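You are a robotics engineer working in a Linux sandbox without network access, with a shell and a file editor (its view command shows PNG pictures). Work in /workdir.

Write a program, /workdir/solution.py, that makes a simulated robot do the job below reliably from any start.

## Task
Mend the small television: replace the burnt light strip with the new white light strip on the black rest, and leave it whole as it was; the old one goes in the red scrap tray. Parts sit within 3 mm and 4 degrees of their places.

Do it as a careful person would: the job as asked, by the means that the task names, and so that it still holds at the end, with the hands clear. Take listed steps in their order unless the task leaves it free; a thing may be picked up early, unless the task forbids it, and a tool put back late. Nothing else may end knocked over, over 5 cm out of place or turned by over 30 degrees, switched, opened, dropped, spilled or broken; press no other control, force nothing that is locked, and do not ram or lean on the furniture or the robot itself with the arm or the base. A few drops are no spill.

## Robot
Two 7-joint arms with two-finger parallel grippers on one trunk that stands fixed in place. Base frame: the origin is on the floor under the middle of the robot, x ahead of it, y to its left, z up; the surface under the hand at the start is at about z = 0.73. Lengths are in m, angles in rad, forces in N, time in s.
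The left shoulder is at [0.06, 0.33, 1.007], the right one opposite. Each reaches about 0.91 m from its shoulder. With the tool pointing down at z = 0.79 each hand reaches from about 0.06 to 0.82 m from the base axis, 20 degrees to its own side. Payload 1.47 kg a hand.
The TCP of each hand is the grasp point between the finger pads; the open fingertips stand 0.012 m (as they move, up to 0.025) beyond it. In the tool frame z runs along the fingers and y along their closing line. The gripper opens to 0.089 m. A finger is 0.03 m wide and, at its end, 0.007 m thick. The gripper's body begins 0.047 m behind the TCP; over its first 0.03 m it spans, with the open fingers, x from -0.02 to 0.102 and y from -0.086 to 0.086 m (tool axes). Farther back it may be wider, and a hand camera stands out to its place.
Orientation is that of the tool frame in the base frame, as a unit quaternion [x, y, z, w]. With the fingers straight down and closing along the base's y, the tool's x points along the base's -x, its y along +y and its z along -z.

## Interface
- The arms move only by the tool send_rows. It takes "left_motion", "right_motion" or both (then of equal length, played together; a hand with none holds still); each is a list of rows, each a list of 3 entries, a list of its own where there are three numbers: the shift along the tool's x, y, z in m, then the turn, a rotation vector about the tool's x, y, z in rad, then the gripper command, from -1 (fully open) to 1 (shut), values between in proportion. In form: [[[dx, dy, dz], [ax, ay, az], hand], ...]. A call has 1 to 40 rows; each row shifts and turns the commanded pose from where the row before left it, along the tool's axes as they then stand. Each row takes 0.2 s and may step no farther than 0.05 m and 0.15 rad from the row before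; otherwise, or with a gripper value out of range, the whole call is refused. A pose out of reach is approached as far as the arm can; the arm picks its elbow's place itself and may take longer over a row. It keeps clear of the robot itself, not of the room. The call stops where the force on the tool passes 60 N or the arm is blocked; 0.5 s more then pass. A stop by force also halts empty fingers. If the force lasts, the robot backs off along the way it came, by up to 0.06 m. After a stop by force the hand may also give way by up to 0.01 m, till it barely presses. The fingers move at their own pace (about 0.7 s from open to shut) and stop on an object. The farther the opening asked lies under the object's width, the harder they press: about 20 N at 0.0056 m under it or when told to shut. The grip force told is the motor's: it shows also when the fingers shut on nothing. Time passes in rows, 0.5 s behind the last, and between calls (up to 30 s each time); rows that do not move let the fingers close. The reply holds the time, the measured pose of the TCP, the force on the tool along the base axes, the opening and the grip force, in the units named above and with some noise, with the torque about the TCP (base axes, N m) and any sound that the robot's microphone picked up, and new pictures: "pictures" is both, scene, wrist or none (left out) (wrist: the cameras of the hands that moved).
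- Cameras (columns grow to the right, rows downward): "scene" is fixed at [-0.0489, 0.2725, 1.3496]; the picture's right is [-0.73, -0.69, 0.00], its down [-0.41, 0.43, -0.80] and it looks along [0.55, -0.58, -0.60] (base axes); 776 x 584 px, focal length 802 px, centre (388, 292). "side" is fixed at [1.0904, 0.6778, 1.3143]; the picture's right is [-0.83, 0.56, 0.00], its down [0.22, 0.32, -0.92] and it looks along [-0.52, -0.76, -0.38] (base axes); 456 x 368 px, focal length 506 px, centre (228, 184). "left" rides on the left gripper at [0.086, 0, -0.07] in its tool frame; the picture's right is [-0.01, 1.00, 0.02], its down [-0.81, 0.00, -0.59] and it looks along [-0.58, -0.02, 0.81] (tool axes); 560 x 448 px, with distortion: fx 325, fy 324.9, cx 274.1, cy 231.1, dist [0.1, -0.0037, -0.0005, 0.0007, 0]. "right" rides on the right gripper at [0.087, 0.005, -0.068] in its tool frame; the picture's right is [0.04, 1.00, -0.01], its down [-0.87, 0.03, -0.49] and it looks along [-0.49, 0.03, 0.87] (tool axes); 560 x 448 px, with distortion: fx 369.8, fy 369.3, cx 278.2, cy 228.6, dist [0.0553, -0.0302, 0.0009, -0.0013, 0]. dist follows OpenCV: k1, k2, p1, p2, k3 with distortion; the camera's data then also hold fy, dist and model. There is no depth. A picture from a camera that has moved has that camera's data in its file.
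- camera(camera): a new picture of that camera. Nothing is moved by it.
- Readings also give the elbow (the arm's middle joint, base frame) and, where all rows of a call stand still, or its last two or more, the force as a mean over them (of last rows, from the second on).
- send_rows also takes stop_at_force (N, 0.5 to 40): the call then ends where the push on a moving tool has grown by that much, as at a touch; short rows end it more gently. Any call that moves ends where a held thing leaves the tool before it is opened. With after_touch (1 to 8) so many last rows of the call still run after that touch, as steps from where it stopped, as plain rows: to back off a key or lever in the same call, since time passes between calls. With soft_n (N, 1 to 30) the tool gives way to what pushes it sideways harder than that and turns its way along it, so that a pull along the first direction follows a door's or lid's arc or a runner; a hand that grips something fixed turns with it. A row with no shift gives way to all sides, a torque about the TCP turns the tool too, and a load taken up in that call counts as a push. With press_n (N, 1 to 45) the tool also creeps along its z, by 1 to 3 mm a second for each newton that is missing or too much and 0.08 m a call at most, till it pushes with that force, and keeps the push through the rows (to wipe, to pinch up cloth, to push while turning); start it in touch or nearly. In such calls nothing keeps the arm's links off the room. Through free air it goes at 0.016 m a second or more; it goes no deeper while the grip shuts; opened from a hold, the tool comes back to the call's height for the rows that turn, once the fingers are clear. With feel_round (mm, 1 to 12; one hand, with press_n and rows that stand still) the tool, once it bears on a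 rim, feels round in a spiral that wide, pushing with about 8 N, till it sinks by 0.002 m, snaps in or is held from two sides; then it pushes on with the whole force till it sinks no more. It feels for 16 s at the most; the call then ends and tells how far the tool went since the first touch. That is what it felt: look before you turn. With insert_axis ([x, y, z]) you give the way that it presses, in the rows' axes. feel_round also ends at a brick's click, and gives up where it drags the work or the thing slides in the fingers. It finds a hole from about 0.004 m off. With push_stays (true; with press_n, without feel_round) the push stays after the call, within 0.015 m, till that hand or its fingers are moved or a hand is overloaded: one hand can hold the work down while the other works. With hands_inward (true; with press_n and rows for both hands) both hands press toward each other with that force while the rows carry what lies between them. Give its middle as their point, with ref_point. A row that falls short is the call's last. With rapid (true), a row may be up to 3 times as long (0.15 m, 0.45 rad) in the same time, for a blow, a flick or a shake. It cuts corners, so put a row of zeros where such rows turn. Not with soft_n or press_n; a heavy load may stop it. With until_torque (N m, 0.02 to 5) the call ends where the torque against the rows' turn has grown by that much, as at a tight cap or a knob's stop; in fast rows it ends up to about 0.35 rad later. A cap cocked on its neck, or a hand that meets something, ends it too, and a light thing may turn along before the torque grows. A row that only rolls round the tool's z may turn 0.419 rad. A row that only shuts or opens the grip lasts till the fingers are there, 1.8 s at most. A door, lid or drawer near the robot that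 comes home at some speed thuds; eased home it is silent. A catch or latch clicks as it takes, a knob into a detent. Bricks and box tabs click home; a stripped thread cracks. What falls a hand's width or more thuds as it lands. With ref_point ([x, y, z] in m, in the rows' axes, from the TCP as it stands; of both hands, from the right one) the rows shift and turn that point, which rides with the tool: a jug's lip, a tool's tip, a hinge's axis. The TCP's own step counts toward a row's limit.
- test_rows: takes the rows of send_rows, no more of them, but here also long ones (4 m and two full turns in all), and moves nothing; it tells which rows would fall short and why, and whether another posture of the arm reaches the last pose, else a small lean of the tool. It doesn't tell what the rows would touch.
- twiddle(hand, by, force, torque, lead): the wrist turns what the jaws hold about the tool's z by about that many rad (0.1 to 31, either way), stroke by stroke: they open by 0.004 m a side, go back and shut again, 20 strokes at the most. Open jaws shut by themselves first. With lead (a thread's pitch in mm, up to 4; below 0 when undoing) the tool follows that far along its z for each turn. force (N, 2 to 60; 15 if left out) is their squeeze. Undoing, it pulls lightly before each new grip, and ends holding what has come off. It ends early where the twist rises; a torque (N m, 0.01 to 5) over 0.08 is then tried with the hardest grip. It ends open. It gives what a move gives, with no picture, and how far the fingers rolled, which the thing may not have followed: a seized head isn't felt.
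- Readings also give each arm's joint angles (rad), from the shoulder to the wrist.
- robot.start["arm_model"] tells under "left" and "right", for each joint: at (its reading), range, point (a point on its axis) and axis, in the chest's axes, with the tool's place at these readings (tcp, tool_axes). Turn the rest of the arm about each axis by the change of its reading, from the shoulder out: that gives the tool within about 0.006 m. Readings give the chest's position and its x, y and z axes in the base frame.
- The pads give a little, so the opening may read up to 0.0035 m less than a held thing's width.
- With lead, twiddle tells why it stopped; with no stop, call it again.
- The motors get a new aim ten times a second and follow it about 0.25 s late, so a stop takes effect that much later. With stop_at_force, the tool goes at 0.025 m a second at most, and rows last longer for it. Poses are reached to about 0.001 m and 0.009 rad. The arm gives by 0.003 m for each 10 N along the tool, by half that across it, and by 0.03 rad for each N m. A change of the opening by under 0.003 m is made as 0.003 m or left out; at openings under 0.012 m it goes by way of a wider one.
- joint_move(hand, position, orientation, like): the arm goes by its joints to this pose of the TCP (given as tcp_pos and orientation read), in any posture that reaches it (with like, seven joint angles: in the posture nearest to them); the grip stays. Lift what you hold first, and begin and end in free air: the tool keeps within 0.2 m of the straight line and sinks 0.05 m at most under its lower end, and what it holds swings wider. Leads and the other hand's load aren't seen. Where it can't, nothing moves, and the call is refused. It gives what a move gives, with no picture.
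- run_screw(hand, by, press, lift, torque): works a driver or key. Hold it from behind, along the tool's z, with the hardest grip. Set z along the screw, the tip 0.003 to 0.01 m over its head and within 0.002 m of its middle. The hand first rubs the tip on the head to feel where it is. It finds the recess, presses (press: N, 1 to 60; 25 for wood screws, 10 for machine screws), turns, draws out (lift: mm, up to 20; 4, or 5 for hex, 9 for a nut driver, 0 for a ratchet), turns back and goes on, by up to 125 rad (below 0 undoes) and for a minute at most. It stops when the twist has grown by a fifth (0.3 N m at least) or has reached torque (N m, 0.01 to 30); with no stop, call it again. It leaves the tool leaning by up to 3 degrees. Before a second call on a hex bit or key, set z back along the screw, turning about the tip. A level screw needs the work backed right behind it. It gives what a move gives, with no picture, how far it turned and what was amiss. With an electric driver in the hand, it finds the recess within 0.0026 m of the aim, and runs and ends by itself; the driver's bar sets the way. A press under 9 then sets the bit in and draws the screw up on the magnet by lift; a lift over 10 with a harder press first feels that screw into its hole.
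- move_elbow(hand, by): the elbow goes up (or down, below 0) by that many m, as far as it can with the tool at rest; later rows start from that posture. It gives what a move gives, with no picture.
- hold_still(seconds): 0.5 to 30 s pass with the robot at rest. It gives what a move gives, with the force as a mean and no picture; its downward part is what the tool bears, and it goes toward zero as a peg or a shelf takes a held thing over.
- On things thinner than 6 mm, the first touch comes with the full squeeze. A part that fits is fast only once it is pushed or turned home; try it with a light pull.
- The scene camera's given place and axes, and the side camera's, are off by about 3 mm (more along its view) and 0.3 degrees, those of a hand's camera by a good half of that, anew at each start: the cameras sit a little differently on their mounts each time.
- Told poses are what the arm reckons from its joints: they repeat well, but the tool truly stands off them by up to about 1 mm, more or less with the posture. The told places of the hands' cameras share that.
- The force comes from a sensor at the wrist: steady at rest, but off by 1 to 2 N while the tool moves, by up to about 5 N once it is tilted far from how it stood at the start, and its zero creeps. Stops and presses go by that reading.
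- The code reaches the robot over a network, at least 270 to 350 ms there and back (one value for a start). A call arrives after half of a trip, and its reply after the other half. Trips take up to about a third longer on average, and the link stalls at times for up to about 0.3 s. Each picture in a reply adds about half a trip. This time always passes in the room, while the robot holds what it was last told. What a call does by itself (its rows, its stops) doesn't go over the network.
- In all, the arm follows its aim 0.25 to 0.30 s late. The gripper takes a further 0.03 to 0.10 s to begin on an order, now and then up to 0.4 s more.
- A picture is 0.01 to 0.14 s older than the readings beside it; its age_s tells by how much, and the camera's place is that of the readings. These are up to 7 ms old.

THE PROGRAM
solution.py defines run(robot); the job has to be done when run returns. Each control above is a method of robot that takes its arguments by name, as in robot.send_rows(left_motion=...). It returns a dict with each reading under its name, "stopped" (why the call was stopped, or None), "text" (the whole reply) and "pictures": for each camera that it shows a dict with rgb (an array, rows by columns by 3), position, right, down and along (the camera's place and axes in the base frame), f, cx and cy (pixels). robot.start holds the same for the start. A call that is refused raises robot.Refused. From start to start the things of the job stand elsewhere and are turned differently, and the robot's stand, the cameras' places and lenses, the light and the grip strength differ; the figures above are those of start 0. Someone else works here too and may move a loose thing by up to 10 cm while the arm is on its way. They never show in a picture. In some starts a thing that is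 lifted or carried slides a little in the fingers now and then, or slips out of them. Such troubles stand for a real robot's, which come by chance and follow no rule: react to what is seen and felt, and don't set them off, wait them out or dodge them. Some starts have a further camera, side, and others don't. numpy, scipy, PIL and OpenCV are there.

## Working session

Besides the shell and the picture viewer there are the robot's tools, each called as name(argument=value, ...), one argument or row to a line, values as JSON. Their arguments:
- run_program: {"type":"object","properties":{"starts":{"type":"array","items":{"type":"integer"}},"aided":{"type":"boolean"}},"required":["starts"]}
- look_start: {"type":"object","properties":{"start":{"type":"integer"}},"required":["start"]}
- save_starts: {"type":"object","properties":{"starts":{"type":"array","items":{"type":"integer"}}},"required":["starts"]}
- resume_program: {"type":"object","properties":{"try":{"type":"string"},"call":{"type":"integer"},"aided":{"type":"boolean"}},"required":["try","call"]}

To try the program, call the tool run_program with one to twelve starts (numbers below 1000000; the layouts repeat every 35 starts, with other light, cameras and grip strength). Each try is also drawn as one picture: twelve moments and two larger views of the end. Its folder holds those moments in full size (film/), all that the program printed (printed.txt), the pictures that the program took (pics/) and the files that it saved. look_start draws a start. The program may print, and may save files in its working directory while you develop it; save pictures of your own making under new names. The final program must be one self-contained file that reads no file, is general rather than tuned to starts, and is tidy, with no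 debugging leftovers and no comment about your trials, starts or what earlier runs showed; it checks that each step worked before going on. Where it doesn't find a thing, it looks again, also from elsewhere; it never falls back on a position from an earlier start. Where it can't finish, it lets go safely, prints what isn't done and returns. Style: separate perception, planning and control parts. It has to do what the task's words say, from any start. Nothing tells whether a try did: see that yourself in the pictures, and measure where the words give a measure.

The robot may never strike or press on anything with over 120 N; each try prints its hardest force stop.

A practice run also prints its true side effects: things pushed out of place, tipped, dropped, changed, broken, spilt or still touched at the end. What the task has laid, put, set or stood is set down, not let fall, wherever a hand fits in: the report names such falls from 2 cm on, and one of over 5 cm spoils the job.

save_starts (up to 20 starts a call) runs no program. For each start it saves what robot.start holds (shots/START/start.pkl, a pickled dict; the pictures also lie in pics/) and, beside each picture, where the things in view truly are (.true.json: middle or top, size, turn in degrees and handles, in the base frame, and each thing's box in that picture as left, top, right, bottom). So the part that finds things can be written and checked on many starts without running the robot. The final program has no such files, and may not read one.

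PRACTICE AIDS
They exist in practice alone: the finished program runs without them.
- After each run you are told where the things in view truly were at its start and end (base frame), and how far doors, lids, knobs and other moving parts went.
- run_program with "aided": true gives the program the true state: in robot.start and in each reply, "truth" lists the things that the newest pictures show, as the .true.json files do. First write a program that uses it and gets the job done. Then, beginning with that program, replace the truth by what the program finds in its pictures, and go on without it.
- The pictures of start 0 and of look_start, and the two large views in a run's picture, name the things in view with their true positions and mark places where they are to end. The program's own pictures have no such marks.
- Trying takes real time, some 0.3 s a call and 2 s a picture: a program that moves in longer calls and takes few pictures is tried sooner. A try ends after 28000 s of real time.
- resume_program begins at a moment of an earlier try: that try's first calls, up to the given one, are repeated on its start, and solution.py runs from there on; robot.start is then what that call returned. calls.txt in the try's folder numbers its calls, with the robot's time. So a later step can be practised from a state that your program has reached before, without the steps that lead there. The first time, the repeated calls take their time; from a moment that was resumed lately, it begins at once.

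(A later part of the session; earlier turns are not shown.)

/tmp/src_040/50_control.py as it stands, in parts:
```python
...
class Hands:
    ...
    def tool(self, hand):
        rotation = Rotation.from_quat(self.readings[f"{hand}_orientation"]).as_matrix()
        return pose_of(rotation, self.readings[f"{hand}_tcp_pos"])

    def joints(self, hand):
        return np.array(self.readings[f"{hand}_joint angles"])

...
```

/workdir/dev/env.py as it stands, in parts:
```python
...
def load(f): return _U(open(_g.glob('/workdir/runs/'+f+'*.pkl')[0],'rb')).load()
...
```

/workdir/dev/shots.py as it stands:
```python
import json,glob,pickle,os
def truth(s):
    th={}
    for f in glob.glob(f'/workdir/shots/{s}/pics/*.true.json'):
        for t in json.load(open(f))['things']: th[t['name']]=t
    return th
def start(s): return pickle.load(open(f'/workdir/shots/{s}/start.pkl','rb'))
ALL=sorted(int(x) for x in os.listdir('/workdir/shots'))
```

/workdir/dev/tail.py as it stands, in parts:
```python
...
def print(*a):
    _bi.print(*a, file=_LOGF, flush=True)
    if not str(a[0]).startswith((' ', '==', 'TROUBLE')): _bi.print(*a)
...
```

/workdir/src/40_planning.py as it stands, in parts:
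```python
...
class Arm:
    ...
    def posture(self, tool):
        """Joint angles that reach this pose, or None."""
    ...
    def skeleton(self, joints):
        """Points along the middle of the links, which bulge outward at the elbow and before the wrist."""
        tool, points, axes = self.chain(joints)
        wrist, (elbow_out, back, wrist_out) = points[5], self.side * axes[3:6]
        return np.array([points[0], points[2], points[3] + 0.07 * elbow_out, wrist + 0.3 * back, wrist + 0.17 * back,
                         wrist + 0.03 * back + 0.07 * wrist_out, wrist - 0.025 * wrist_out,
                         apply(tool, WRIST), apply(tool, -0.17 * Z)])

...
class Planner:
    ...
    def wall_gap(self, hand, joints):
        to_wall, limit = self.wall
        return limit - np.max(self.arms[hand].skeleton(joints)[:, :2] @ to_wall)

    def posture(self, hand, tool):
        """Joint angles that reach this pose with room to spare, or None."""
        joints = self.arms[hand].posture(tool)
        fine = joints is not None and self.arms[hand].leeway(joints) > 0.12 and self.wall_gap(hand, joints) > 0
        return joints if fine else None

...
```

run_program(
  starts=[36,37,38,39,40,41,42,43,45,46,31,29],
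  aided=true,
)

```text
start 36: the program ran to its end; ended at 406 s after 189 calls; force stops 0; side effects: none; picture: runs/041_start36/film.png
truly, at the start (base frame, m): small television case middle [0.639, -0.284, 0.755], turned -98.0 degrees; white light strip middle [0.512, -0.067, 0.752], turned 91.0 degrees; silver-framed screen middle [0.639, -0.284, 0.784], turned -98.0 degrees; scrap top [0.452, -0.355, 0.739], turned -97.0 degrees; black rest middle [0.507, -0.081, 0.741], turned -95.0 degrees; red scrap tray middle [0.452, -0.355, 0.747], turned -97.0 degrees
truly, at the end (base frame, m): small television case middle [0.639, -0.285, 0.755], turned -99.0 degrees; white light strip middle [0.679, -0.292, 0.753], turned 81.0 degrees; white light strip middle [0.601, -0.28, 0.753], turned -99.0 degrees; white diffuser panel middle [0.71, 0.031, 0.774], turned -99.0 degrees; silver-framed screen middle [0.71, 0.029, 0.75], turned -99.0 degrees; blue support post middle [0.686, -0.244, 0.76], turned -98.0 degrees; blue support post middle [0.6, -0.391, 0.757], turned -126.0 degrees; blue support post middle [0.607, -0.233, 0.759], turned -99.0 degrees; blue support post middle [0.593, -0.326, 0.759], turned -99.0 degrees; burnt light strip middle [0.452, -0.355, 0.744], turned -97.0 degrees; scrap top [0.452, -0.355, 0.739], turned -97.0 degrees; red scrap tray middle [0.452, -0.355, 0.747], turned -97.0 degrees; black rest middle [0.507, -0.081, 0.741], turned -95.0 degrees
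DROPS [10, 8, 11]
DROP new strip 13 15
Couldn't fit the new strip: the new strip isn't between the fingers.
Couldn't press on the second post: something keeps the fingers from the post.
Couldn't press on the second post: something keeps the fingers from the post.
Couldn't press on the second post: something keeps the fingers from the post.
Couldn't press on the second post: something keeps the fingers from the post.
Couldn't press on the second post: something keeps the fingers from the post.
Not done: press on the second post; put back the diffuser; put back the screen; click the screen home
END call 189 t406 cpu 35

start 37: the program ran to its end; ended at 595 s after 286 calls; force stops 0; side effects: none; picture: runs/041_start37/film.png
truly, at the start (base frame, m): small television case middle [0.643, 0.061, 0.75], turned -99.0 degrees; white light strip middle [0.497, 0.156, 0.748], turned -93.0 degrees; silver-framed screen middle [0.643, 0.061, 0.779], turned -99.0 degrees; scrap top [0.5, -0.241, 0.734], turned -111.0 degrees; black rest middle [0.497, 0.156, 0.737], turned -93.0 degrees; red scrap tray middle [0.5, -0.241, 0.742], turned -111.0 degrees; backlight leaflet middle [0.892, 0.176, 0.86], turned -87.0 degrees; red valve middle [0.709, 0.53, 0.767], turned -150.0 degrees
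truly, at the end (base frame, m): small television case middle [0.645, 0.063, 0.75], turned -99.0 degrees; white light strip middle [0.605, 0.069, 0.748], turned -99.0 degrees; silver-framed screen middle [0.645, 0.063, 0.778], turned -99.0 degrees; burnt light strip middle [0.501, -0.241, 0.739], turned -111.0 degrees; scrap top [0.5, -0.241, 0.734], turned -111.0 degrees; red scrap tray middle [0.5, -0.241, 0.742], turned -111.0 degrees; black rest middle [0.497, 0.156, 0.737], turned -93.0 degrees
DROPS [2, 10, 6]
DROP screen 4 19
Couldn't take off the screen: the screen isn't between the fingers.
DROP post 6 6
Couldn't pull the second post: the post isn't between the fingers.
DROP post 5 6
Couldn't press on the second post: the post isn't between the fingers.
END call 286 t595 cpu 47

start 38: the program ran to its end; ended at 819 s after 387 calls; force stops 0; side effects: none; picture: runs/041_start38/film.png
truly, at the start (base frame, m): small television case middle [0.585, 0.028, 0.748], turned -82.0 degrees; white light strip middle [0.355, 0.228, 0.744], turned 90.0 degrees; silver-framed screen middle [0.585, 0.028, 0.778], turned -82.0 degrees; scrap top [0.416, -0.174, 0.732], turned -77.0 degrees; black rest middle [0.361, 0.239, 0.733], turned -79.0 degrees; red scrap tray middle [0.416, -0.174, 0.739], turned -77.0 degrees
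truly, at the end (base frame, m): small television case middle [0.587, 0.027, 0.748], turned -81.0 degrees; white light strip middle [0.546, 0.02, 0.746], turned 99.0 degrees; silver-framed screen middle [0.587, 0.027, 0.778], turned -81.0 degrees; burnt light strip middle [0.417, -0.173, 0.737], turned -77.0 degrees; scrap top [0.416, -0.174, 0.732], turned -77.0 degrees; black rest middle [0.361, 0.239, 0.733], turned -79.0 degrees; red scrap tray middle [0.416, -0.174, 0.739], turned -77.0 degrees
DROPS [7, 2, 9]
DROP screen 6 16
Couldn't take off the screen: the screen isn't between the fingers.
DROP burnt strip 3 13
Couldn't put the burnt strip in the scrap tray: the burnt strip isn't between the fingers.
Couldn't fit the new strip: the new strip isn't between the fingers.
Couldn't fit the new strip: the case isn't where it was.
Couldn't fit the new strip: the case isn't where it was.
Couldn't fit the new strip: the case isn't where it was.
DROP post 4 6
Couldn't press on the first post: the post isn't between the fingers.
END call 386 t819 cpu 71

start 39: the program ran to its end; ended at 737 s after 365 calls; force stops 0; side effects: none; picture: runs/041_start39/film.png
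truly, at the start (base frame, m): small television case middle [0.553, 0.081, 0.741], turned -79.0 degrees; white light strip middle [0.392, 0.128, 0.739], turned -89.0 degrees; silver-framed screen middle [0.553, 0.081, 0.767], turned -79.0 degrees; scrap top [0.41, -0.175, 0.727], turned -79.0 degrees; red scrap tray middle [0.41, -0.175, 0.733], turned -79.0 degrees; black rest middle [0.392, 0.128, 0.729], turned -89.0 degrees; backlight leaflet middle [0.764, 0.15, 0.846], turned -86.0 degrees; red valve middle [0.58, 0.591, 0.763], turned -99.0 degrees; tall glass valve middle [0.638, 0.602, 0.779], turned -109.0 degrees
truly, at the end (base frame, m): small television case middle [0.552, 0.081, 0.741], turned -79.0 degrees; white light strip middle [0.588, 0.088, 0.739], turned -79.0 degrees; silver-framed screen middle [0.552, 0.081, 0.767], turned -79.0 degrees; burnt light strip middle [0.411, -0.175, 0.731], turned -79.0 degrees; scrap top [0.41, -0.175, 0.727], turned -79.0 degrees; red scrap tray middle [0.41, -0.175, 0.733], turned -79.0 degrees; black rest middle [0.392, 0.128, 0.729], turned -89.0 degrees
Couldn't find the television: it can't be measured from here.
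DROPS [8, 2, 12]
DROP screen 16 16
Couldn't take off the screen: the screen isn't between the fingers.
DROP new strip 11 11
Couldn't fit the new strip: the new strip isn't between the fingers.
DROP screen 15 16
Couldn't put back the screen: the screen isn't between the fingers.
Couldn't put back the screen: the screen doesn't show where it should be.
END call 365 t736 cpu 69

start 40: the program ran to its end; ended at 513 s after 200 calls; force stops 0; side effects: none; picture: runs/041_start40/film.png
truly, at the start (base frame, m): small television case middle [0.576, -0.046, 0.745], turned -103.0 degrees; white light strip middle [0.402, 0.085, 0.742], turned -121.0 degrees; silver-framed screen middle [0.576, -0.046, 0.774], turned -103.0 degrees; scrap top [0.338, -0.249, 0.73], turned -102.0 degrees; black rest middle [0.399, 0.061, 0.732], turned -106.0 degrees; red scrap tray middle [0.338, -0.249, 0.737], turned -102.0 degrees; backlight leaflet middle [0.822, -0.012, 0.85], turned -99.0 degrees
truly, at the end (base frame, m): small television case middle [0.576, -0.045, 0.745], turned -103.0 degrees; white light strip middle [0.402, 0.085, 0.742], turned -121.0 degrees; white light strip middle [0.537, -0.036, 0.743], turned -103.0 degrees; white diffuser panel middle [0.64, 0.16, 0.769], turned -104.0 degrees; silver-framed screen middle [0.668, 0.242, 0.741], turned -103.0 degrees; blue support post middle [0.624, -0.009, 0.75], turned -103.0 degrees; blue support post middle [0.603, -0.1, 0.75], turned -103.0 degrees; blue support post middle [0.548, 0.009, 0.75], turned -103.0 degrees; blue support post middle [0.527, -0.082, 0.75], turned -103.0 degrees; burnt light strip middle [0.614, -0.054, 0.743], turned -103.0 degrees; scrap top [0.338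, -0.249, 0.73], turned -102.0 degrees; red scrap tray middle [0.338, -0.249, 0.737], turned -102.0 degrees
DROPS [3, 2, 12]
DROP screen 12 16
Couldn't take off the screen: the screen isn't between the fingers.
DROP diffuser 12 16
Couldn't take off the diffuser: the diffuser isn't between the fingers.
Couldn't take off the diffuser: the screen is nowhere to be seen.
Couldn't take off the diffuser: the screen is nowhere to be seen.
Couldn't take off the diffuser: the screen is nowhere to be seen.
Couldn't take off the diffuser: the screen is nowhere to be seen.
Not done: take off the diffuser; tell which strip is burnt; pull the first post; pull the second post; put the burnt strip in the scrap tray; fit the new strip; press on the first post; press on the second post; put back the diffuser; put back the screen; click the screen home
END call 200 t513 cpu 135

start 41: the program ran to its end; ended at 652 s after 304 calls; force stops 0; side effects: none; picture: runs/041_start41/film.png
truly, at the start (base frame, m): small television case middle [0.487, 0.049, 0.742], turned -89.0 degrees; white light strip middle [0.334, 0.058, 0.738], turned -94.0 degrees; silver-framed screen middle [0.487, 0.049, 0.77], turned -89.0 degrees; scrap top [0.323, -0.28, 0.726], turned -101.0 degrees; red scrap tray middle [0.323, -0.28, 0.733], turned -101.0 degrees; black rest middle [0.334, 0.058, 0.728], turned -94.0 degrees; backlight leaflet middle [0.707, -0.035, 0.849], turned -86.0 degrees
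truly, at the end (base frame, m): small television case middle [0.487, 0.047, 0.742], turned -89.0 degrees; white light strip middle [0.448, 0.046, 0.739], turned -88.0 degrees; silver-framed screen middle [0.487, 0.047, 0.77], turned -89.0 degrees; burnt light strip middle [0.323, -0.28, 0.731], turned -101.0 degrees; scrap top [0.323, -0.28, 0.726], turned -101.0 degrees; red scrap tray middle [0.323, -0.28, 0.733], turned -101.0 degrees; black rest middle [0.334, 0.058, 0.728], turned -94.0 degrees
Couldn't find the television: it can't be measured from here.
DROPS [2, 12, 7]
DROP screen 17 19
Couldn't take off the screen: the screen isn't between the fingers.
DROP burnt strip 2 17
Couldn't put the burnt strip in the scrap tray: the burnt strip isn't between the fingers.
DROP screen 6 19
Couldn't put back the screen: the screen isn't between the fingers.
END call 304 t652 cpu 92

start 42: the program ran to its end; ended at 610 s after 295 calls; force stops 0; side effects: none; picture: runs/041_start42/film.png
truly, at the start (base frame, m): small television case middle [0.563, -0.136, 0.755], turned -101.0 degrees; white light strip middle [0.402, -0.053, 0.753], turned -86.0 degrees; silver-framed screen middle [0.563, -0.136, 0.782], turned -101.0 degrees; scrap top [0.362, -0.305, 0.741], turned -99.0 degrees; black rest middle [0.402, -0.053, 0.742], turned -86.0 degrees; red scrap tray middle [0.362, -0.305, 0.748], turned -99.0 degrees; backlight leaflet middle [0.799, -0.122, 0.867], turned -98.0 degrees
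truly, at the end (base frame, m): small television case middle [0.563, -0.136, 0.755], turned -101.0 degrees; white light strip middle [0.6, -0.142, 0.753], turned -101.0 degrees; silver-framed screen middle [0.563, -0.136, 0.782], turned -101.0 degrees; burnt light strip middle [0.362, -0.303, 0.745], turned -98.0 degrees; scrap top [0.362, -0.305, 0.741], turned -99.0 degrees; red scrap tray middle [0.362, -0.305, 0.748], turned -99.0 degrees; black rest middle [0.402, -0.053, 0.742], turned -86.0 degrees
DROPS [2, 7, 8]
DROP screen 4 16
Couldn't take off the screen: the screen isn't between the fingers.
DROP burnt strip 12 15
Couldn't put the burnt strip in the scrap tray: the burnt strip isn't between the fingers.
DROP new strip 6 12
Couldn't fit the new strip: the new strip isn't between the fingers.
END call 295 t610 cpu 72

start 43: the program ran to its end; ended at 423 s after 210 calls; force stops 0; side effects: none; picture: runs/041_start43/film.png
truly, at the start (base frame, m): small television case middle [0.584, 0.114, 0.752], turned -73.0 degrees; white light strip middle [0.383, 0.106, 0.75], turned 95.0 degrees; silver-framed screen middle [0.584, 0.114, 0.778], turned -73.0 degrees; scrap top [0.455, -0.116, 0.738], turned -73.0 degrees; black rest middle [0.384, 0.116, 0.74], turned -87.0 degrees; red scrap tray middle [0.455, -0.116, 0.745], turned -73.0 degrees; backlight leaflet middle [0.812, 0.184, 0.867], turned -76.0 degrees; red valve middle [0.598, 0.623, 0.774], turned -98.0 degrees
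truly, at the end (base frame, m): small television case middle [0.583, 0.112, 0.752], turned -73.0 degrees; white light strip middle [0.617, 0.122, 0.75], turned -73.0 degrees; white light strip middle [0.383, 0.106, 0.75], turned 95.0 degrees; white diffuser panel middle [0.497, 0.387, 0.769], turned -73.0 degrees; silver-framed screen middle [0.499, 0.389, 0.748], turned -73.0 degrees; blue support post middle [0.605, 0.162, 0.756], turned -73.0 degrees; blue support post middle [0.63, 0.082, 0.756], turned -73.0 degrees; blue support post middle [0.543, 0.149, 0.76], turned -71.0 degrees; blue support post middle [0.562, 0.061, 0.756], turned -73.0 degrees; burnt light strip middle [0.549, 0.101, 0.75], turned -73.0 degrees; scrap top [0.455, -0.116, 0.738], turned -73.0 degrees; black rest middle [0.384, 0.116, 0.74], turned -87.0 degrees; red scrap tray middle [0.455, -0.116, 0.745], turned -73.0 degrees
DROPS [7, 5, 11]
DROP post 3 5
Couldn't pull the first post: the post is nowhere to be seen.
Couldn't pull the first post: the post is nowhere to be seen.
Couldn't pull the first post: the post is nowhere to be seen.
Couldn't pull the first post: the post is nowhere to be seen.
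Couldn't pull the first post: the post is nowhere to be seen.
Not done: pull the first post; pull the second post; put the burnt strip in the scrap tray; fit the new strip; press on the first post; press on the second post; put back the diffuser; put back the screen; click the screen home
END call 210 t422 cpu 64

start 45: the program ran to its end; ended at 693 s after 332 calls; force stops 0; side effects: none; picture: runs/041_start45/film.png
truly, at the start (base frame, m): small television case middle [0.658, -0.046, 0.742], turned -93.0 degrees; white light strip middle [0.463, 0.118, 0.739], turned 95.0 degrees; silver-framed screen middle [0.658, -0.046, 0.77], turned -93.0 degrees; scrap top [0.478, -0.214, 0.726], turned -85.0 degrees; black rest middle [0.466, 0.134, 0.728], turned -93.0 degrees; red scrap tray middle [0.478, -0.214, 0.733], turned -85.0 degrees
truly, at the end (base frame, m): small television case middle [0.658, -0.046, 0.742], turned -94.0 degrees; white light strip middle [0.697, -0.049, 0.739], turned 86.0 degrees; silver-framed screen middle [0.658, -0.046, 0.77], turned -94.0 degrees; burnt light strip middle [0.48, -0.214, 0.731], turned -85.0 degrees; scrap top [0.478, -0.214, 0.726], turned -85.0 degrees; red scrap tray middle [0.478, -0.214, 0.733], turned -85.0 degrees; black rest middle [0.466, 0.134, 0.728], turned -93.0 degrees
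DROPS [7, 12, 11]
DROP burnt strip 5 15
Couldn't put the burnt strip in the scrap tray: the burnt strip isn't between the fingers.
DROP diffuser 14 16
Couldn't put back the diffuser: the diffuser isn't between the fingers.
DROP screen 14 17
Couldn't put back the screen: the screen isn't between the fingers.
END call 332 t693 cpu 60

start 46: the program ran to its end; ended at 332 s after 143 calls; force stops 0; side effects: none; picture: runs/041_start46/film.png
truly, at the start (base frame, m): small television case middle [0.625, 0.103, 0.755], turned -93.0 degrees; white light strip middle [0.443, 0.159, 0.754], turned -73.0 degrees; silver-framed screen middle [0.625, 0.103, 0.782], turned -93.0 degrees; scrap top [0.46, -0.185, 0.74], turned -87.0 degrees; red scrap tray middle [0.46, -0.185, 0.747], turned -87.0 degrees; black rest middle [0.443, 0.159, 0.743], turned -73.0 degrees
truly, at the end (base frame, m): small television case middle [0.625, 0.102, 0.755], turned -93.0 degrees; white light strip middle [0.663, 0.1, 0.753], turned -93.0 degrees; white light strip middle [0.443, 0.159, 0.754], turned -73.0 degrees; white diffuser panel middle [0.563, 0.317, 0.775], turned -139.0 degrees; silver-framed screen middle [0.564, 0.385, 0.751], turned -153.0 degrees; blue support post middle [0.665, 0.144, 0.759], turned -93.0 degrees; blue support post middle [0.66, 0.056, 0.759], turned -93.0 degrees; blue support post middle [0.59, 0.148, 0.759], turned -93.0 degrees; blue support post middle [0.585, 0.06, 0.759], turned -93.0 degrees; burnt light strip middle [0.587, 0.104, 0.753], turned -93.0 degrees; scrap top [0.46, -0.185, 0.74], turned -87.0 degrees; red scrap tray middle [0.46, -0.185, 0.747], turned -87.0 degrees; black rest middle [0.443,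 0.159, 0.743], turned -73.0 degrees
DROPS [7, 3, 10]
DROP diffuser 12 15
Couldn't take off the diffuser: the diffuser isn't between the fingers.
Couldn't take off the diffuser: the screen is nowhere to be seen.
Couldn't take off the diffuser: the screen is nowhere to be seen.
Couldn't take off the diffuser: the screen is nowhere to be seen.
Couldn't take off the diffuser: the screen is nowhere to be seen.
Not done: take off the diffuser; tell which strip is burnt; pull the first post; pull the second post; put the burnt strip in the scrap tray; fit the new strip; press on the first post; press on the second post; put back the diffuser; put back the screen; click the screen home
END call 143 t332 cpu 81

start 31: the program ran to its end; ended at 355 s after 151 calls; force stops 0; side effects: none; picture: runs/041_start31/film.png
truly, at the start (base frame, m): small television case middle [0.569, 0.086, 0.748], turned -80.0 degrees; white light strip middle [0.394, 0.115, 0.744], turned 93.0 degrees; silver-framed screen middle [0.569, 0.086, 0.773], turned -80.0 degrees; scrap top [0.447, -0.168, 0.734], turned -83.0 degrees; black rest middle [0.401, 0.094, 0.736], turned -62.0 degrees; red scrap tray middle [0.447, -0.168, 0.74], turned -83.0 degrees; backlight leaflet middle [0.801, 0.12, 0.855], turned -71.0 degrees
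truly, at the end (base frame, m): small television case middle [0.569, 0.086, 0.748], turned -80.0 degrees; white light strip middle [0.604, 0.092, 0.746], turned -80.0 degrees; white light strip middle [0.394, 0.115, 0.744], turned 93.0 degrees; white diffuser panel middle [0.472, 0.333, 0.765], turned -79.0 degrees; silver-framed screen middle [0.468, 0.36, 0.744], turned -80.0 degrees; blue support post middle [0.597, 0.133, 0.752], turned -80.0 degrees; blue support post middle [0.611, 0.051, 0.752], turned -80.0 degrees; blue support post middle [0.527, 0.12, 0.752], turned -80.0 degrees; blue support post middle [0.542, 0.038, 0.752], turned -80.0 degrees; burnt light strip middle [0.535, 0.08, 0.746], turned -80.0 degrees; scrap top [0.447, -0.168, 0.734], turned -83.0 degrees; red scrap tray middle [0.447, -0.168, 0.74], turned -83.0 degrees; black rest middle [0.401, 0.094, 0.736], turned -62.0 degrees
Couldn't find the television: it can't be measured from here.
DROPS [9, 12, 3]
DROP diffuser 14 15
Couldn't take off the diffuser: the diffuser isn't between the fingers.
Couldn't take off the diffuser: the screen is nowhere to be seen.
Couldn't take off the diffuser: the screen is nowhere to be seen.
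Couldn't take off the diffuser: the screen is nowhere to be seen.
Couldn't take off the diffuser: the screen is nowhere to be seen.
Not done: take off the diffuser; tell which strip is burnt; pull the first post; pull the second post; put the burnt strip in the scrap tray; fit the new strip; press on the first post; press on the second post; put back the diffuser; put back the screen; click the screen home
END call 147 t354 cpu 79

start 29: the program ran to its end; ended at 779 s after 396 calls; force stops 0; side effects: none; picture: runs/041_start29/film.png
truly, at the start (base frame, m): small television case middle [0.631, 0.009, 0.742], turned -86.0 degrees; white light strip middle [0.451, 0.133, 0.74], turned -53.0 degrees; silver-framed screen middle [0.631, 0.009, 0.768], turned -86.0 degrees; scrap top [0.498, -0.156, 0.728], turned -73.0 degrees; black rest middle [0.451, 0.133, 0.73], turned -53.0 degrees; red scrap tray middle [0.498, -0.156, 0.734], turned -73.0 degrees
truly, at the end (base frame, m): small television case middle [0.627, 0.013, 0.742], turned -85.0 degrees; white light strip middle [0.59, 0.01, 0.74], turned -85.0 degrees; silver-framed screen middle [0.627, 0.013, 0.768], turned -85.0 degrees; burnt light strip middle [0.499, -0.155, 0.732], turned -73.0 degrees; scrap top [0.498, -0.156, 0.728], turned -73.0 degrees; black rest middle [0.451, 0.133, 0.73], turned -53.0 degrees; red scrap tray middle [0.498, -0.156, 0.734], turned -73.0 degrees
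Couldn't take off the screen: its catch still holds.
DROPS [7, 5, 11]
DROP post 5 6
Couldn't pull the first post: the post isn't between the fingers.
DROP burnt strip 2 11
Couldn't put the burnt strip in the scrap tray: the burnt strip isn't between the fingers.
Couldn't press on the first post: the post doesn't go into its seat.
DROP diffuser 3 16
Couldn't put back the diffuser: the diffuser isn't between the fingers.
END call 396 t779 cpu 54
```

```bash
cd /workdir && echo "### 36"; awk '/== step 10/{f=1} f' runs/041_start36/log.txt | head -40 | cut -c1-180; echo "### 38";  awk '/== step 8/{f=1} /== step 9/{f=0} f' runs/041_start38/log.txt | head -90 | cut -c1-180
```

```text
### 36
== step 10 press on the second post: call 161 t342 cpu 34
  162 send_ r4 t344 p[0.6273, -0.3656, 0.8352] F[0.0, 0.2, -0.7] w0.0288 q3=-0.18 q7=1.57 
  163 look right
     saw case [ 0.6395 -0.2844  0.7742] [-8.6 -0.   0. ] size 1.0461 n85 1.00 moved [-0.1 -0.3 -0.4] ERR [ 0.5  0.6 -0.7] 0.4
     MISSED post [ 0.6268 -0.3667  0.747 ] [-8.6 -0.  -0. ] size 1.0461 n0 0.00 moved [0. 0. 0.] ERR [26.8 24.3 -0.4] 27.4
     saw post [ 0.6002 -0.3899  0.747 ] [-8.6 -0.  -0. ] size 1.0461 n38 1.00 moved [ 0.  0. -0.] ERR [ 0.2  1.1 -0.4] 27.4
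  164 send_ r2 t346 p[0.5997, -0.39, 0.835] F[0.0, 0.1, 0.2] w0.0288 q3=-0.20 q7=1.53 
  165 look right
     saw case [ 0.6399 -0.2841  0.7742] [-8.7 -0.   0. ] size 1.0461 n94 0.82 moved [ 0.4  0.2 -0.1] ERR [ 0.9  0.9 -0.7] 0.3
     saw post [ 0.6005 -0.3897  0.747 ] [-8.6 -0.   0. ] size 1.0461 n38 1.00 moved [ 0. -0. -0.] ERR [ 0.5  1.3 -0.4] 27.4
  166 send_ r2 t349 p[0.6006, -0.3901, 0.7941] F[0.1, 0.0, -0.1] w0.0288 q3=-0.19 q7=1.54 
  167 send_ r13 t352 p[0.6006, -0.3907, 0.782] F[0.1, -0.3, 0.4] w0.0288 q3=-0.19 q7=1.53 ['touch']
TROUBLE press on the second post -> something keeps the fingers from the post
Couldn't press on the second post: something keeps the fingers from the post.
  168 send_ r3 t355 p[0.6013, -0.3913, 0.8809] F[0.0, -0.1, -0.3] w0.0288 q3=-0.22 q7=1.56 
  169 joint r t357 p[0.3602, -0.3223, 1.0756] F[0.0, -0.2, -0.2] w0.0288 q3=0.00 q7=1.57 
== step 10 press on the second post: call 169 t357 cpu 34
  170 send_ r10 t361 p[0.6007, -0.3896, 0.8357] F[0.1, 0.0, -0.4] w0.0288 q3=-0.06 q7=1.59 
  171 look right
     saw case [ 0.6398 -0.2845  0.7743] [-8.8 -0.   0. ] size 1.0461 n89 0.82 moved [-0.1 -0.3  0.1] ERR [ 0.8  0.5 -0.6] 0.2
     saw post [ 0.6004 -0.3899  0.747 ] [-8.6 -0.   0. ] size 1.0461 n38 1.00 moved [ 0.  0. -0.] ERR [ 0.4  1.1 -0.4] 27.4
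  172 send_ r2 t363 p[0.5999, -0.3896, 0.7933] F[-0.1, 0.1, -0.2] w0.0288 q3=-0.06 q7=1.58 
  173 send_ r12 t366 p[0.6004, -0.3898, 0.7823] F[0.1, -0.2, 0.4] w0.0288 q3=-0.06 q7=1.58 ['touch']
TROUBLE press on the second post -> something keeps the fingers from the post
Couldn't press on the second post: something keeps the fingers from the post.
  174 send_ r12 t369 p[0.3605, -0.3215, 1.0764] F[0.1, -0.1, -0.6] w0.0288 q3=0.01 q7=1.57 
== step 10 press on the second post: call 174 t369 cpu 34
  175 send_ r10 t372 p[0.6011, -0.3903, 0.8353] F[-0.1, 0.2, -0.1] w0.0288 q3=-0.06 q7=1.59 
  176 look right
     saw case [ 0.6398 -0.2845  0.7742] [-8.8 -0.  -0. ] size 1.0461 n88 0.82 moved [-0.  -0.  -0.1] ERR [ 0.8  0.5 -0.7] 0.2
     saw post [ 0.6005 -0.39    0.747 ] [-8.6 -0.   0. ] size 1.0461 n38 1.00 moved [ 0.2 -0.1 -0. ] ERR [ 0.5  1.  -0.4] 27.4
  177 send_ r2 t374 p[0.601, -0.3899, 0.7947] F[0.1, 0.0, -0.1] w0.0288 q3=-0.06 q7=1.59 
  178 send_ r13 t378 p[0.601, -0.3898, 0.7821] F[0.2, 0.0, 0.5] w0.0288 q3=-0.06 q7=1.58 ['touch']
TROUBLE press on the second post -> something keeps the fingers from the post
Couldn't press on the second post: something keeps the fingers from the post.
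  179 send_ r12 t382 p[0.3602, -0.3224, 1.0747] F[-0.2, 0.0, -0.3] w0.0288 q3=0.01 q7=1.57 
== step 10 press on the second post: call 179 t382 cpu 35
  180 send_ r10 t385 p[0.6026, -0.3889, 0.8355] F[0.8, -0.4, 0.5] w0.0288 q3=-0.05 q7=1.59 
  181 look right
     saw case [ 0.6398 -0.2846  0.7739] [-8.8 -0.  -0. ] size 1.0461 n88 0.82 moved [ 0.  -0.1 -0.3] ERR [ 0.8  0.4 -1. ] 0.2
### 38
== step 8 fit the new strip: call 170 t390 cpu 51
  171 send_ r8 t393 p[0.5577, 0.0335, 0.9502] F[0.4, 0.0, 0.2] w0.0301 q3=0.03 q7=0.89 
  172 look right
     saw case [0.5838 0.0281 0.768 ] [8.6 0.  0. ] size 1.0794 n154 1.00 moved [-0.9 -0.9 -0.1] ERR [-1.2  1.1 -0.5] -0.4
  173 send_ l7 t396 p[0.2953, 0.5162, 1.0674] F[-0.2, -0.4, 0.2] w0.0291 q3=-0.21 q7=1.71 
  174 joint r t399 p[0.3543, 0.2257, 0.8721] F[0.3, 0.2, -0.1] w0.0301 q3=0.03 q7=-0.47 
  175 send_ r2 t401 p[0.355, 0.2251, 0.8298] F[0.2, 0.5, 0.4] w0.0301 q3=0.03 q7=-0.47 
  176 look right
     saw new strip [0.3549 0.2272 0.7415] [-0.5 -0.4  0.3] size 1.0794 n150 1.00 moved [-0.2  2.  -3.1] ERR [-0.1 -0.9  0.6] -0.5
  177 send_ r2 t403 p[0.3551, 0.2265, 0.7844] F[0.1, 0.5, 0.2] w0.0301 q3=0.04 q7=-0.47 
  178 send_ r12 t406 p[0.3554, 0.2269, 0.7668] F[0.3, 0.0, 0.1] w0.0301 q3=0.04 q7=-0.47 
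  179 send_ r2 t408 p[0.3547, 0.2271, 0.767] F[0.36, 0.09, 0.34] w0.0160 q3=0.04 q7=-0.46 
  180 send_ r18 t410 p[0.417, 0.1586, 0.7774] F[-0.1, 0.2, -0.2] w0.0000 q3=0.04 q7=-0.66 ['stopped in row 8 (right hand): the held thing left the tool; the commanded pose is now t
  181 send_ r2 t412 p[0.417, 0.1586, 0.7774] F[0.2, 0.17, 0.0] w0.0301 q3=0.04 q7=-0.66 
  182 send_ r3 t413 p[0.4167, 0.1583, 0.8381] F[0.2, 0.2, 0.0] w0.0301 q3=0.05 q7=-0.65 
  183 send_ r1 t415 p[0.4167, 0.1584, 0.8718] F[0.3, 0.2, 0.2] w0.0301 q3=0.06 q7=-0.65 
  184 joint r t418 p[0.3892, 0.1625, 0.9343] F[0.3, 0.3, -0.1] w0.0301 q3=-0.02 q7=1.30 
  185 look right
     saw new strip [0.3667 0.2136 0.7406] [-0.4  0.2  0.4] size 1.0794 n86 1.00 moved [-0.  0. -0.] ERR [-1.3  0.6 -0.4] -0.4
  186 send_ r5 t427 p[0.2949, 0.1866, 0.8512] F[0.4, 0.6, 0.1] w0.0301 q3=-0.12 q7=1.90 
  187 look right
     saw new strip [0.3668 0.2126 0.7402] [-0.3 -0.3  0.3] size 1.0794 n86 1.00 moved [-0. -0. -0.] ERR [-1.1 -0.4 -0.7] -0.3
TROUBLE fit the new strip -> the new strip isn't between the fingers
Couldn't fit the new strip: the new strip isn't between the fingers.
  188 send_ l7 t432 p[0.3569, 0.2969, 1.0671] F[0.0, -0.2, -0.1] w0.0291 q3=0.08 q7=1.51 
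  189 send_ r1 t434 p[0.2945, 0.1871, 0.8759] F[0.2, 0.6, 0.2] w0.0301 q3=-0.10 q7=1.82 
  190 joint r t437 p[0.4081, -0.1793, 0.9075] F[0.4, 0.3, 0.2] w0.0301 q3=0.02 q7=1.57 
  191 joint r t439 p[0.3563, -0.2862, 1.0669] F[0.6, 0.1, 0.1] w0.0301 q3=-0.02 q7=1.58 
== step 8 fit the new strip: call 191 t439 cpu 60
  192 joint r t442 p[0.5703, -0.1086, 0.9518] F[0.4, 0.4, 0.3] w0.0301 q3=0.07 q7=1.58 
  193 joint r t443 p[0.4823, 0.0327, 0.9517] F[0.5, 0.0, 0.2] w0.0301 q3=0.01 q7=1.58 
  194 look right
     saw case [0.5841 0.0286 0.7677] [8.6 0.  0. ] size 1.0794 n158 1.00 moved [ 0.3  0.5 -0.3] ERR [-0.9  1.6 -0.8] -0.4
  195 send_ l8 t447 p[0.3656, 0.2137, 0.8251] F[0.1, -0.2, 0.6] w0.0291 q3=0.36 q7=1.83 
  196 look left
     saw new strip [0.3675 0.2114 0.7404] [-0.2 -0.2  0. ] size 1.0794 n76 1.00 moved [ 0.7 -1.2  0.2] ERR [-0.5 -1.6 -0.5] -0.2
  197 send_ l2 t449 p[0.3666, 0.2112, 0.7834] F[-0.5, -0.2, 0.0] w0.0291 q3=0.39 q7=1.89 
  198 send_ l13 t452 p[0.3671, 0.2119, 0.7645] F[-0.3, -0.5, 0.3] w0.0291 q3=0.38 q7=1.94 
  199 send_ l2 t454 p[0.3668, 0.2118, 0.7651] F[-0.51, -0.08, 2.26] w0.0160 q3=0.38 q7=1.94 
  200 send_ r13 t457 p[0.4357, -0.274, 0.9072] F[0.4, 0.3, 0.4] w0.0301 q3=-0.34 q7=1.64 
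  201 send_ l17 t462 p[0.5435, 0.0226, 0.8039] F[-0.1, -0.2, 0.1] w0.0160 q3=0.34 q7=2.44 
  202 look left
     saw case [0.5847 0.0262 0.7677] [8.8 0.  0. ] size 1.0794 n49 1.00 moved [ 0.6 -2.4  0. ] ERR [-0.3 -0.8 -0.8] -0.2
     saw new strip [0.5433 0.0225 0.7797] [ 8.6 -0.  -0. ] size 1.0794 n66 1.00 moved [-0.1 -0.   0.2] ERR [-0.7 -1.5 -0.2] 0.6
  203 send_ l3 t464 p[0.5445, 0.02, 0.7809] F[-0.3, -0.3, 0.1] w0.0160 q3=0.32 q7=2.45 
  204 look left
     saw case [0.5847 0.0265 0.7676] [8.8 0.  0. ] size 1.0794 n22 1.00 moved [-0.1  0.3 -0.1] ERR [-0.3 -0.5 -0.9] -0.2
     saw new strip [0.5442 0.0205 0.7558] [ 8.6 -0.   0. ] size 1.0794 n66 1.00 moved [-0.   0.6 -0.7] ERR [ 0.2 -0.5 -0.1] 0.6
  205 send_ l1 t466 p[0.5439, 0.0196, 0.778] F[-0.2, 0.0, -0.2] w0.0160 q3=0.32 q7=2.46 
  206 look left
     MISSED case [0.5848 0.0264 0.7675] [8.8 0.  0. ] size 1.0794 n20 1.00 moved [ 0.2 -0.1 -0.1] ERR [-0.2 -0.6 -1. ] -0.2
     MISSED case [0.5596 0.0045 0.7362] [95.  0. -0.] size 1.0794 n12 0.09 moved [ -0.8 -29.5 -31.4] ERR [-25.4 -22.5 -32.3] 86.0
  207 send_ l17 t471 p[0.3672, 0.2114, 0.7768] F[0.3, -0.5, -0.5] w0.0160 q3=0.34 q7=1.90 
  208 send_ l1 t472 p[0.3672, 0.2115, 0.7765] F[0.0, -0.4, -0.6] w0.0160 q3=0.34 q7=1.91 
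  209 send_ l12 t475 p[0.3671, 0.211, 0.7651] F[-0.6, -0.2, 0.8] w0.0160 q3=0.34 q7=1.94 ['touch']
     short new strip 0.2
  210 send_ l2 t476 p[0.3671, 0.211, 0.7651] F[-0.29, -0.3, 0.24] w0.0301 q3=0.34 q7=1.94 
  211 send_ l3 t478 p[0.3668, 0.2105, 0.8254] F[0.0, -0.6, -0.5] w0.0301 q3=0.33 q7=1.85 
  212 look left
     saw new strip [0.3673 0.211  0.7406] [-0.2 -0.  -0. ] size 1.0794 n73 1.00 moved [ 0.  -0.7  0.8] ERR [ 0.3 -1.  -0.3] -0.2
TROUBLE fit the new strip -> the case isn't where it was
Couldn't fit the new strip: the case isn't where it was.
  213 send_ l8 t482 p[0.3594, 0.2937, 1.0663] F[-0.1, -0.5, -0.1] w0.0301 q3=0.10 q7=1.52 
  214 send_ r6 t484 p[0.4035, -0.2772, 0.9681] F[0.3, 0.3, 0.2] w0.0301 q3=-0.20 q7=1.65 ['the right forearm leant on something, up to 27 N', 'stops so far: 1', 'stopped in row 4 (
== step 8 fit the new strip: call 214 t484 cpu 62
  215 joint r t488 p[0.4835, 0.0309, 0.9513] F[0.2, 0.3, 0.3] w0.0301 q3=0.07 q7=1.58 ['stops so far: 1']
  216 look right
     saw case [0.584  0.0284 0.7676] [8.6 0.  0. ] size 1.0794 n157 1.00 moved [-0.7  1.9 -0.1] ERR [-1.   1.4 -1. ] -0.4
  217 send_ l8 t492 p[0.3677, 0.2115, 0.826] F[-0.4, -0.3, 0.0] w0.0301 q3=0.36 q7=1.83 ['stops so far: 1']
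  218 look left
     saw new strip [0.3675 0.2111 0.7405] [-0.2  0.   0. ] size 1.0794 n73 1.00 moved [ 0.2  0.1 -0.1] ERR [ 0.5 -0.9 -0.5] -0.2
  219 send_ l2 t494 p[0.3667, 0.2111, 0.7838] F[0.4, -0.3, -0.3] w0.0301 q3=0.39 q7=1.89 ['stops so far: 1']
  220 send_ l13 t498 p[0.3673, 0.2113, 0.7639] F[-0.5, -0.4, 0.0] w0.0301 q3=0.38 q7=1.95 ['stops so far: 1']
  221 send_ l2 t499 p[0.3675, 0.211, 0.7651] F[-0.59, -0.33, 2.29] w0.0160 q3=0.38 q7=1.94 ['stops so far: 1']
  222 send_ r13 t503 p[0.436, -0.2753, 0.9073] F[0.1, 0.6, 0.0] w0.0301 q3=-0.37 q7=1.65 ['stops so far: 1']
  223 send_ l17 t507 p[0.5434, 0.0226, 0.8039] F[-0.4, -0.3, 0.2] w0.0160 q3=0.33 q7=2.45 ['stops so far: 1']
  224 look left
     saw case [0.5848 0.0263 0.7675] [8.8 0.  0. ] size 1.0794 n49 1.00 moved [ 0.8 -2.1 -0.1] ERR [-0.2 -0.7 -1.1] -0.2
     saw new strip [0.5433 0.0225 0.7795] [8.6 0.2 0.1] size 1.0794 n66 1.00 moved [-0.2 -0.   0. ] ERR [ 0.3 -0.5 -0.4] 0.6
  225 send_ l3 t510 p[0.5449, 0.0203, 0.7809] F[-0.1, -0.3, -0.2] w0.0160 q3=0.32 q7=2.46 ['stops so far: 1']
  226 look left
     saw case [0.5849 0.0261 0.7679] [8.8 0.  0. ] size 1.0794 n23 1.00 moved [ 0.1 -0.2  0.4] ERR [-0.1 -0.9 -0.7] -0.2
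     saw new strip [0.545  0.0202 0.7564] [8.6 0.3 0.1] size 1.0794 n66 1.00 moved [0.5 0.1 0.1] ERR [-0.  -0.8 -0.5] 0.6
  227 send_ l1 t511 p[0.5441, 0.0194, 0.7782] F[-0.4, -0.4, -0.2] w0.0160 q3=0.31 q7=2.46 ['stops so far: 1']
  228 look left
     MISSED case [0.5848 0.0266 0.7676] [8.8 0.  0. ] size 1.0794 n20 1.00 moved [-0.1  0.5 -0.2] ERR [-0.2 -0.4 -0.9] -0.2
     MISSED case [0.5612 0.0271 0.7625] [98.3 -0.  -0. ] size 1.0794 n8 0.10 moved [ 0.6 -6.6 -5.4] ERR [-23.8   0.1  -6. ] 89.3
  229 send_ l17 t516 p[0.3671, 0.2109, 0.7765] F[0.1, -0.8, -0.1] w0.0160 q3=0.34 q7=1.93 ['stops so far: 1']
  230 send_ l1 t518 p[0.3667, 0.2111, 0.7762] F[-0.3, -0.7, -0.1] w0.0160 q3=0.34 q7=1.91 ['stops so far: 1']
  231 send_ l13 t521 p[0.3671, 0.2118, 0.765] F[0.0, -0.6, 0.1] w0.0160 q3=0.34 q7=1.94 ['stops so far: 1', 'touch']
```

```bash
cd /workdir && grep -H "leant" runs/0[34]*/log.txt | cut -c1-220; ls runs/041_start38 | grep -v "^v" | tr '\n' ' '; sed -n 210,216p runs/041_start38/calls.txt | cut -c1-200; cat > /tmp/a.py <<'EOF'
exec(open('/workdir/dev/env.py').read())
for f in sorted(_g.glob('/workdir/runs/041_start38/state8_*')):
    w=load(f[14:-4]); P=w.planner; h='right'; q=w.hands.joints(h); a=P.arms[h]
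    q0=a.posture(w.hands.tool(h))
    print(f[-14:],q.round(2),round(P.wall_gap(h,q),3),q0.round(2),round(P.wall_gap(h,q0),3),P.wall,a.shoulder[:2]@P.wall[0])
    print((P.wall[1]-a.skeleton(q)[:,:2]@P.wall[0]).round(3))
EOF
python /tmp/a.py
```

```text
runs/031_start3/log.txt:  31 joint r t78 p[0.2636, -0.0533, 1.0641] F[-0.2, -0.3, -0.2] w0.0372 q3=0.08 q7=1.62 ['the right forearm leant on something, up to 46 N', 'hardest press of base, trunk or arm so far: 35 N', 'st
runs/031_start3/log.txt:  98 joint r t223 p[0.3563, -0.1316, 0.9016] F[0.2, -1.3, 0.1] w0.0372 q3=0.03 q7=0.96 ['the right forearm leant on something, up to 35 N', 'hardest press of base, trunk or arm so far: 35 N', 'sto
runs/031_start3/log.txt:  108 joint r t239 p[0.341, -0.1265, 0.9063] F[-0.3, -0.7, 0.1] w0.0372 q3=0.08 q7=0.98 ['the right forearm leant on something, up to 47 N', 'hardest press of base, trunk or arm so far: 35 N', 'st
runs/031_start3/log.txt:  118 joint r t256 p[0.3369, -0.1257, 0.9071] F[-0.5, -1.0, 0.1] w0.0372 q3=0.12 q7=0.99 ['the right forearm leant on something, up to 39 N', 'hardest press of base, trunk or arm so far: 35 N', 's
runs/031_start3/log.txt:  128 joint r t271 p[0.3324, -0.1224, 0.9083] F[-0.3, 0.0, 0.5] w0.0372 q3=0.05 q7=1.03 ['the right forearm leant on something, up to 53 N', 'hardest press of base, trunk or arm so far: 53 N', 'st
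runs/031_start3/log.txt:  129 send_ l13 t273 p[0.5436, 0.0203, 0.7694] F[-0.3, -0.2, -0.2] w0.0160 q3=0.14 q7=-0.78 ['the right forearm leant on something, up to 21 N', 'hardest press of base, trunk or arm so far: 53 N',
runs/031_start3/log.txt:  130 send_ l2 t274 p[0.544, 0.0206, 0.7695] F[-0.26, 0.19, -0.16] w0.0296 q3=0.14 q7=-0.78 ['the right forearm leant on something, up to 11 N', 'hardest press of base, trunk or arm so far: 53 N',
runs/031_start3/log.txt:  131 send_ l3 t276 p[0.5446, 0.0208, 0.8291] F[-0.1, 0.1, -0.8] w0.0296 q3=0.16 q7=-0.79 ['the right forearm leant on something, up to 13 N', 'hardest press of base, trunk or arm so far: 53 N', '
runs/041_start38/log.txt:  214 send_ r6 t484 p[0.4035, -0.2772, 0.9681] F[0.3, 0.3, 0.2] w0.0301 q3=-0.20 q7=1.65 ['the right forearm leant on something, up to 27 N', 'stops so far: 1', 'stopped in row 4 (right hand): th
runs/041_start38/log.txt:  236 send_ r6 t530 p[0.4142, -0.2757, 0.9485] F[0.2, 0.2, 0.1] w0.0301 q3=-0.22 q7=1.65 ['the right forearm leant on something, up to 26 N', 'stops so far: 2', 'stopped in row 4 (right hand): th
runs/041_start38/log.txt:  258 send_ r6 t574 p[0.4077, -0.2776, 0.9589] F[0.4, 0.0, 0.0] w0.0301 q3=-0.19 q7=1.65 ['the right forearm leant on something, up to 23 N', 'stops so far: 3', 'stopped in row 4 (right hand): th
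runs/041_start38/log.txt:  292 send_ r6 t636 p[0.4059, -0.2762, 0.9629] F[0.1, 0.3, 0.5] w0.0301 q3=-0.19 q7=1.66 ['the right forearm leant on something, up to 39 N', 'hardest press of base, trunk or arm so far: 39 N', '
runs/041_start40/log.txt:  160 send_ r6 t399 p[0.3943, -0.297, 1.0715] F[0.2, -0.8, -0.8] w0.0000 q3=-0.29 q7=0.19 ['the right forearm leant on something, up to 95 N', 'hardest press of base, trunk or arm so far: 94 N', 
runs/041_start40/log.txt:  178 send_ r6 t447 p[0.3902, -0.3001, 1.0747] F[0.1, -1.0, -0.8] w0.0000 q3=-0.31 q7=0.21 ['the right forearm leant on something, up to 23 N', 'hardest press of base, trunk or arm so far: 94 N',
runs/041_start40/log.txt:  179 joint l t450 p[0.5607, 0.3209, 0.9905] F[-0.6, 0.7, 0.8] w0.0308 q3=-0.04 q7=-1.54 ['the right forearm leant on something, up to 13 N', 'hardest press of base, trunk or arm so far: 94 N', '
runs/041_start40/log.txt:  181 send_ l5 t455 p[0.5248, 0.3461, 1.1335] F[-0.6, 0.3, 0.8] w0.0308 q3=-0.05 q7=-1.30 ['the right forearm leant on something, up to 14 N', 'hardest press of base, trunk or arm so far: 94 N', 
runs/041_start40/log.txt:  183 joint l t464 p[0.4311, 0.3659, 1.0142] F[-0.9, 0.6, 0.7] w0.0308 q3=0.02 q7=2.28 ['the right forearm leant on something, up to 11 N', 'hardest press of base, trunk or arm so far: 94 N', 'st
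runs/041_start40/log.txt:  185 joint l t470 p[0.5865, 0.3908, 0.9699] F[-0.6, 1.0, 0.2] w0.0308 q3=-0.08 q7=-0.52 ['the right forearm leant on something, up to 13 N', 'hardest press of base, trunk or arm so far: 94 N', '
runs/041_start40/log.txt:  187 joint r t477 p[0.4227, 0.0255, 1.1309] F[0.0, -1.3, -0.6] w0.0000 q3=0.05 q7=0.95 ['the right forearm leant on something, up to 9 N', 'hardest press of base, trunk or arm so far: 94 N', 'st
runs/041_start40/log.txt:  200 send_ r6 t513 p[0.3808, -0.2983, 1.0686] F[0.0, -1.3, -0.4] w0.0000 q3=-0.24 q7=0.17 ['the right forearm leant on something, up to 88 N', 'hardest press of base, trunk or arm so far: 94 N',
calls.txt film film.png log.txt pics printed.txt solution.py state10_306.pkl state11_320.pkl state12_342.pkl state13_362.pkl state1_5.pkl state2_5.pkl state2_54.pkl state3_79.pkl state4_95.pkl state5_97.pkl state6_112.pkl state7_127.pkl state7_148.pkl state8_170.pkl state8_191.pkl state8_214.pkl state8_236.pkl state8_258.pkl state9_277.pkl state9_292.pkl 210 476.5 s send_rows
211 478.2 s send_rows
212 478.5 s camera
213 482.0 s send_rows
214 484.4 s send_rows
215 487.8 s joint_move
216 488.2 s camera
state8_170.pkl [ 0.54 -0.22 -0.09  2.54 -0.03  0.83  0.47] -0.004 [ 0.45 -0.22  0.    2.54 -0.01  0.83  0.45] 0.001 (array([ 0.1465, -0.9892]), np.float64(0.4077292922119524)) 0.33534693471375066
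[ 0.072  0.048 -0.004  0.087  0.117  0.083  0.18   0.181  0.18 ]
state8_191.pkl [ 0.17 -0.61 -0.02  2.3  -0.01  1.46  1.58] -0.001 [ 0.15 -0.61  0.    2.3  -0.    1.45  1.57] 0.002 (array([ 0.1465, -0.9892]), np.float64(0.4077292922119524)) 0.33534693471375066
[ 0.072  0.068 -0.001  0.068  0.07   0.002  0.097  0.073  0.073]
state8_214.pkl [ 0.38 -0.43 -0.2   2.44 -0.09  1.12  1.65] -0.024 [ 0.15 -0.42  0.    2.44 -0.    1.11  1.57] 0.002 (array([ 0.1465, -0.9892]), np.float64(0.4077292922119524)) 0.33534693471375066
[ 0.072  0.045 -0.024  0.045  0.055 -0.004  0.093  0.074  0.074]
state8_236.pkl [ 0.39 -0.37 -0.22  2.46 -0.09  1.04  1.65] -0.023 [ 0.15 -0.36  0.    2.46 -0.    1.04  1.57] 0.002 (array([ 0.1465, -0.9892]), np.float64(0.4077292922119524)) 0.33534693471375066
[ 0.072  0.047 -0.023  0.046  0.055 -0.004  0.092  0.074  0.074]
state8_258.pkl [ 0.36 -0.4  -0.19  2.45 -0.08  1.09  1.65] -0.021 [ 0.15 -0.39  0.    2.45  0.    1.09  1.57] 0.002 (array([ 0.1465, -0.9892]), np.float64(0.4077292922119524)) 0.33534693471375066
[ 0.072  0.048 -0.021  0.047  0.056 -0.005  0.092  0.073  0.073]
```

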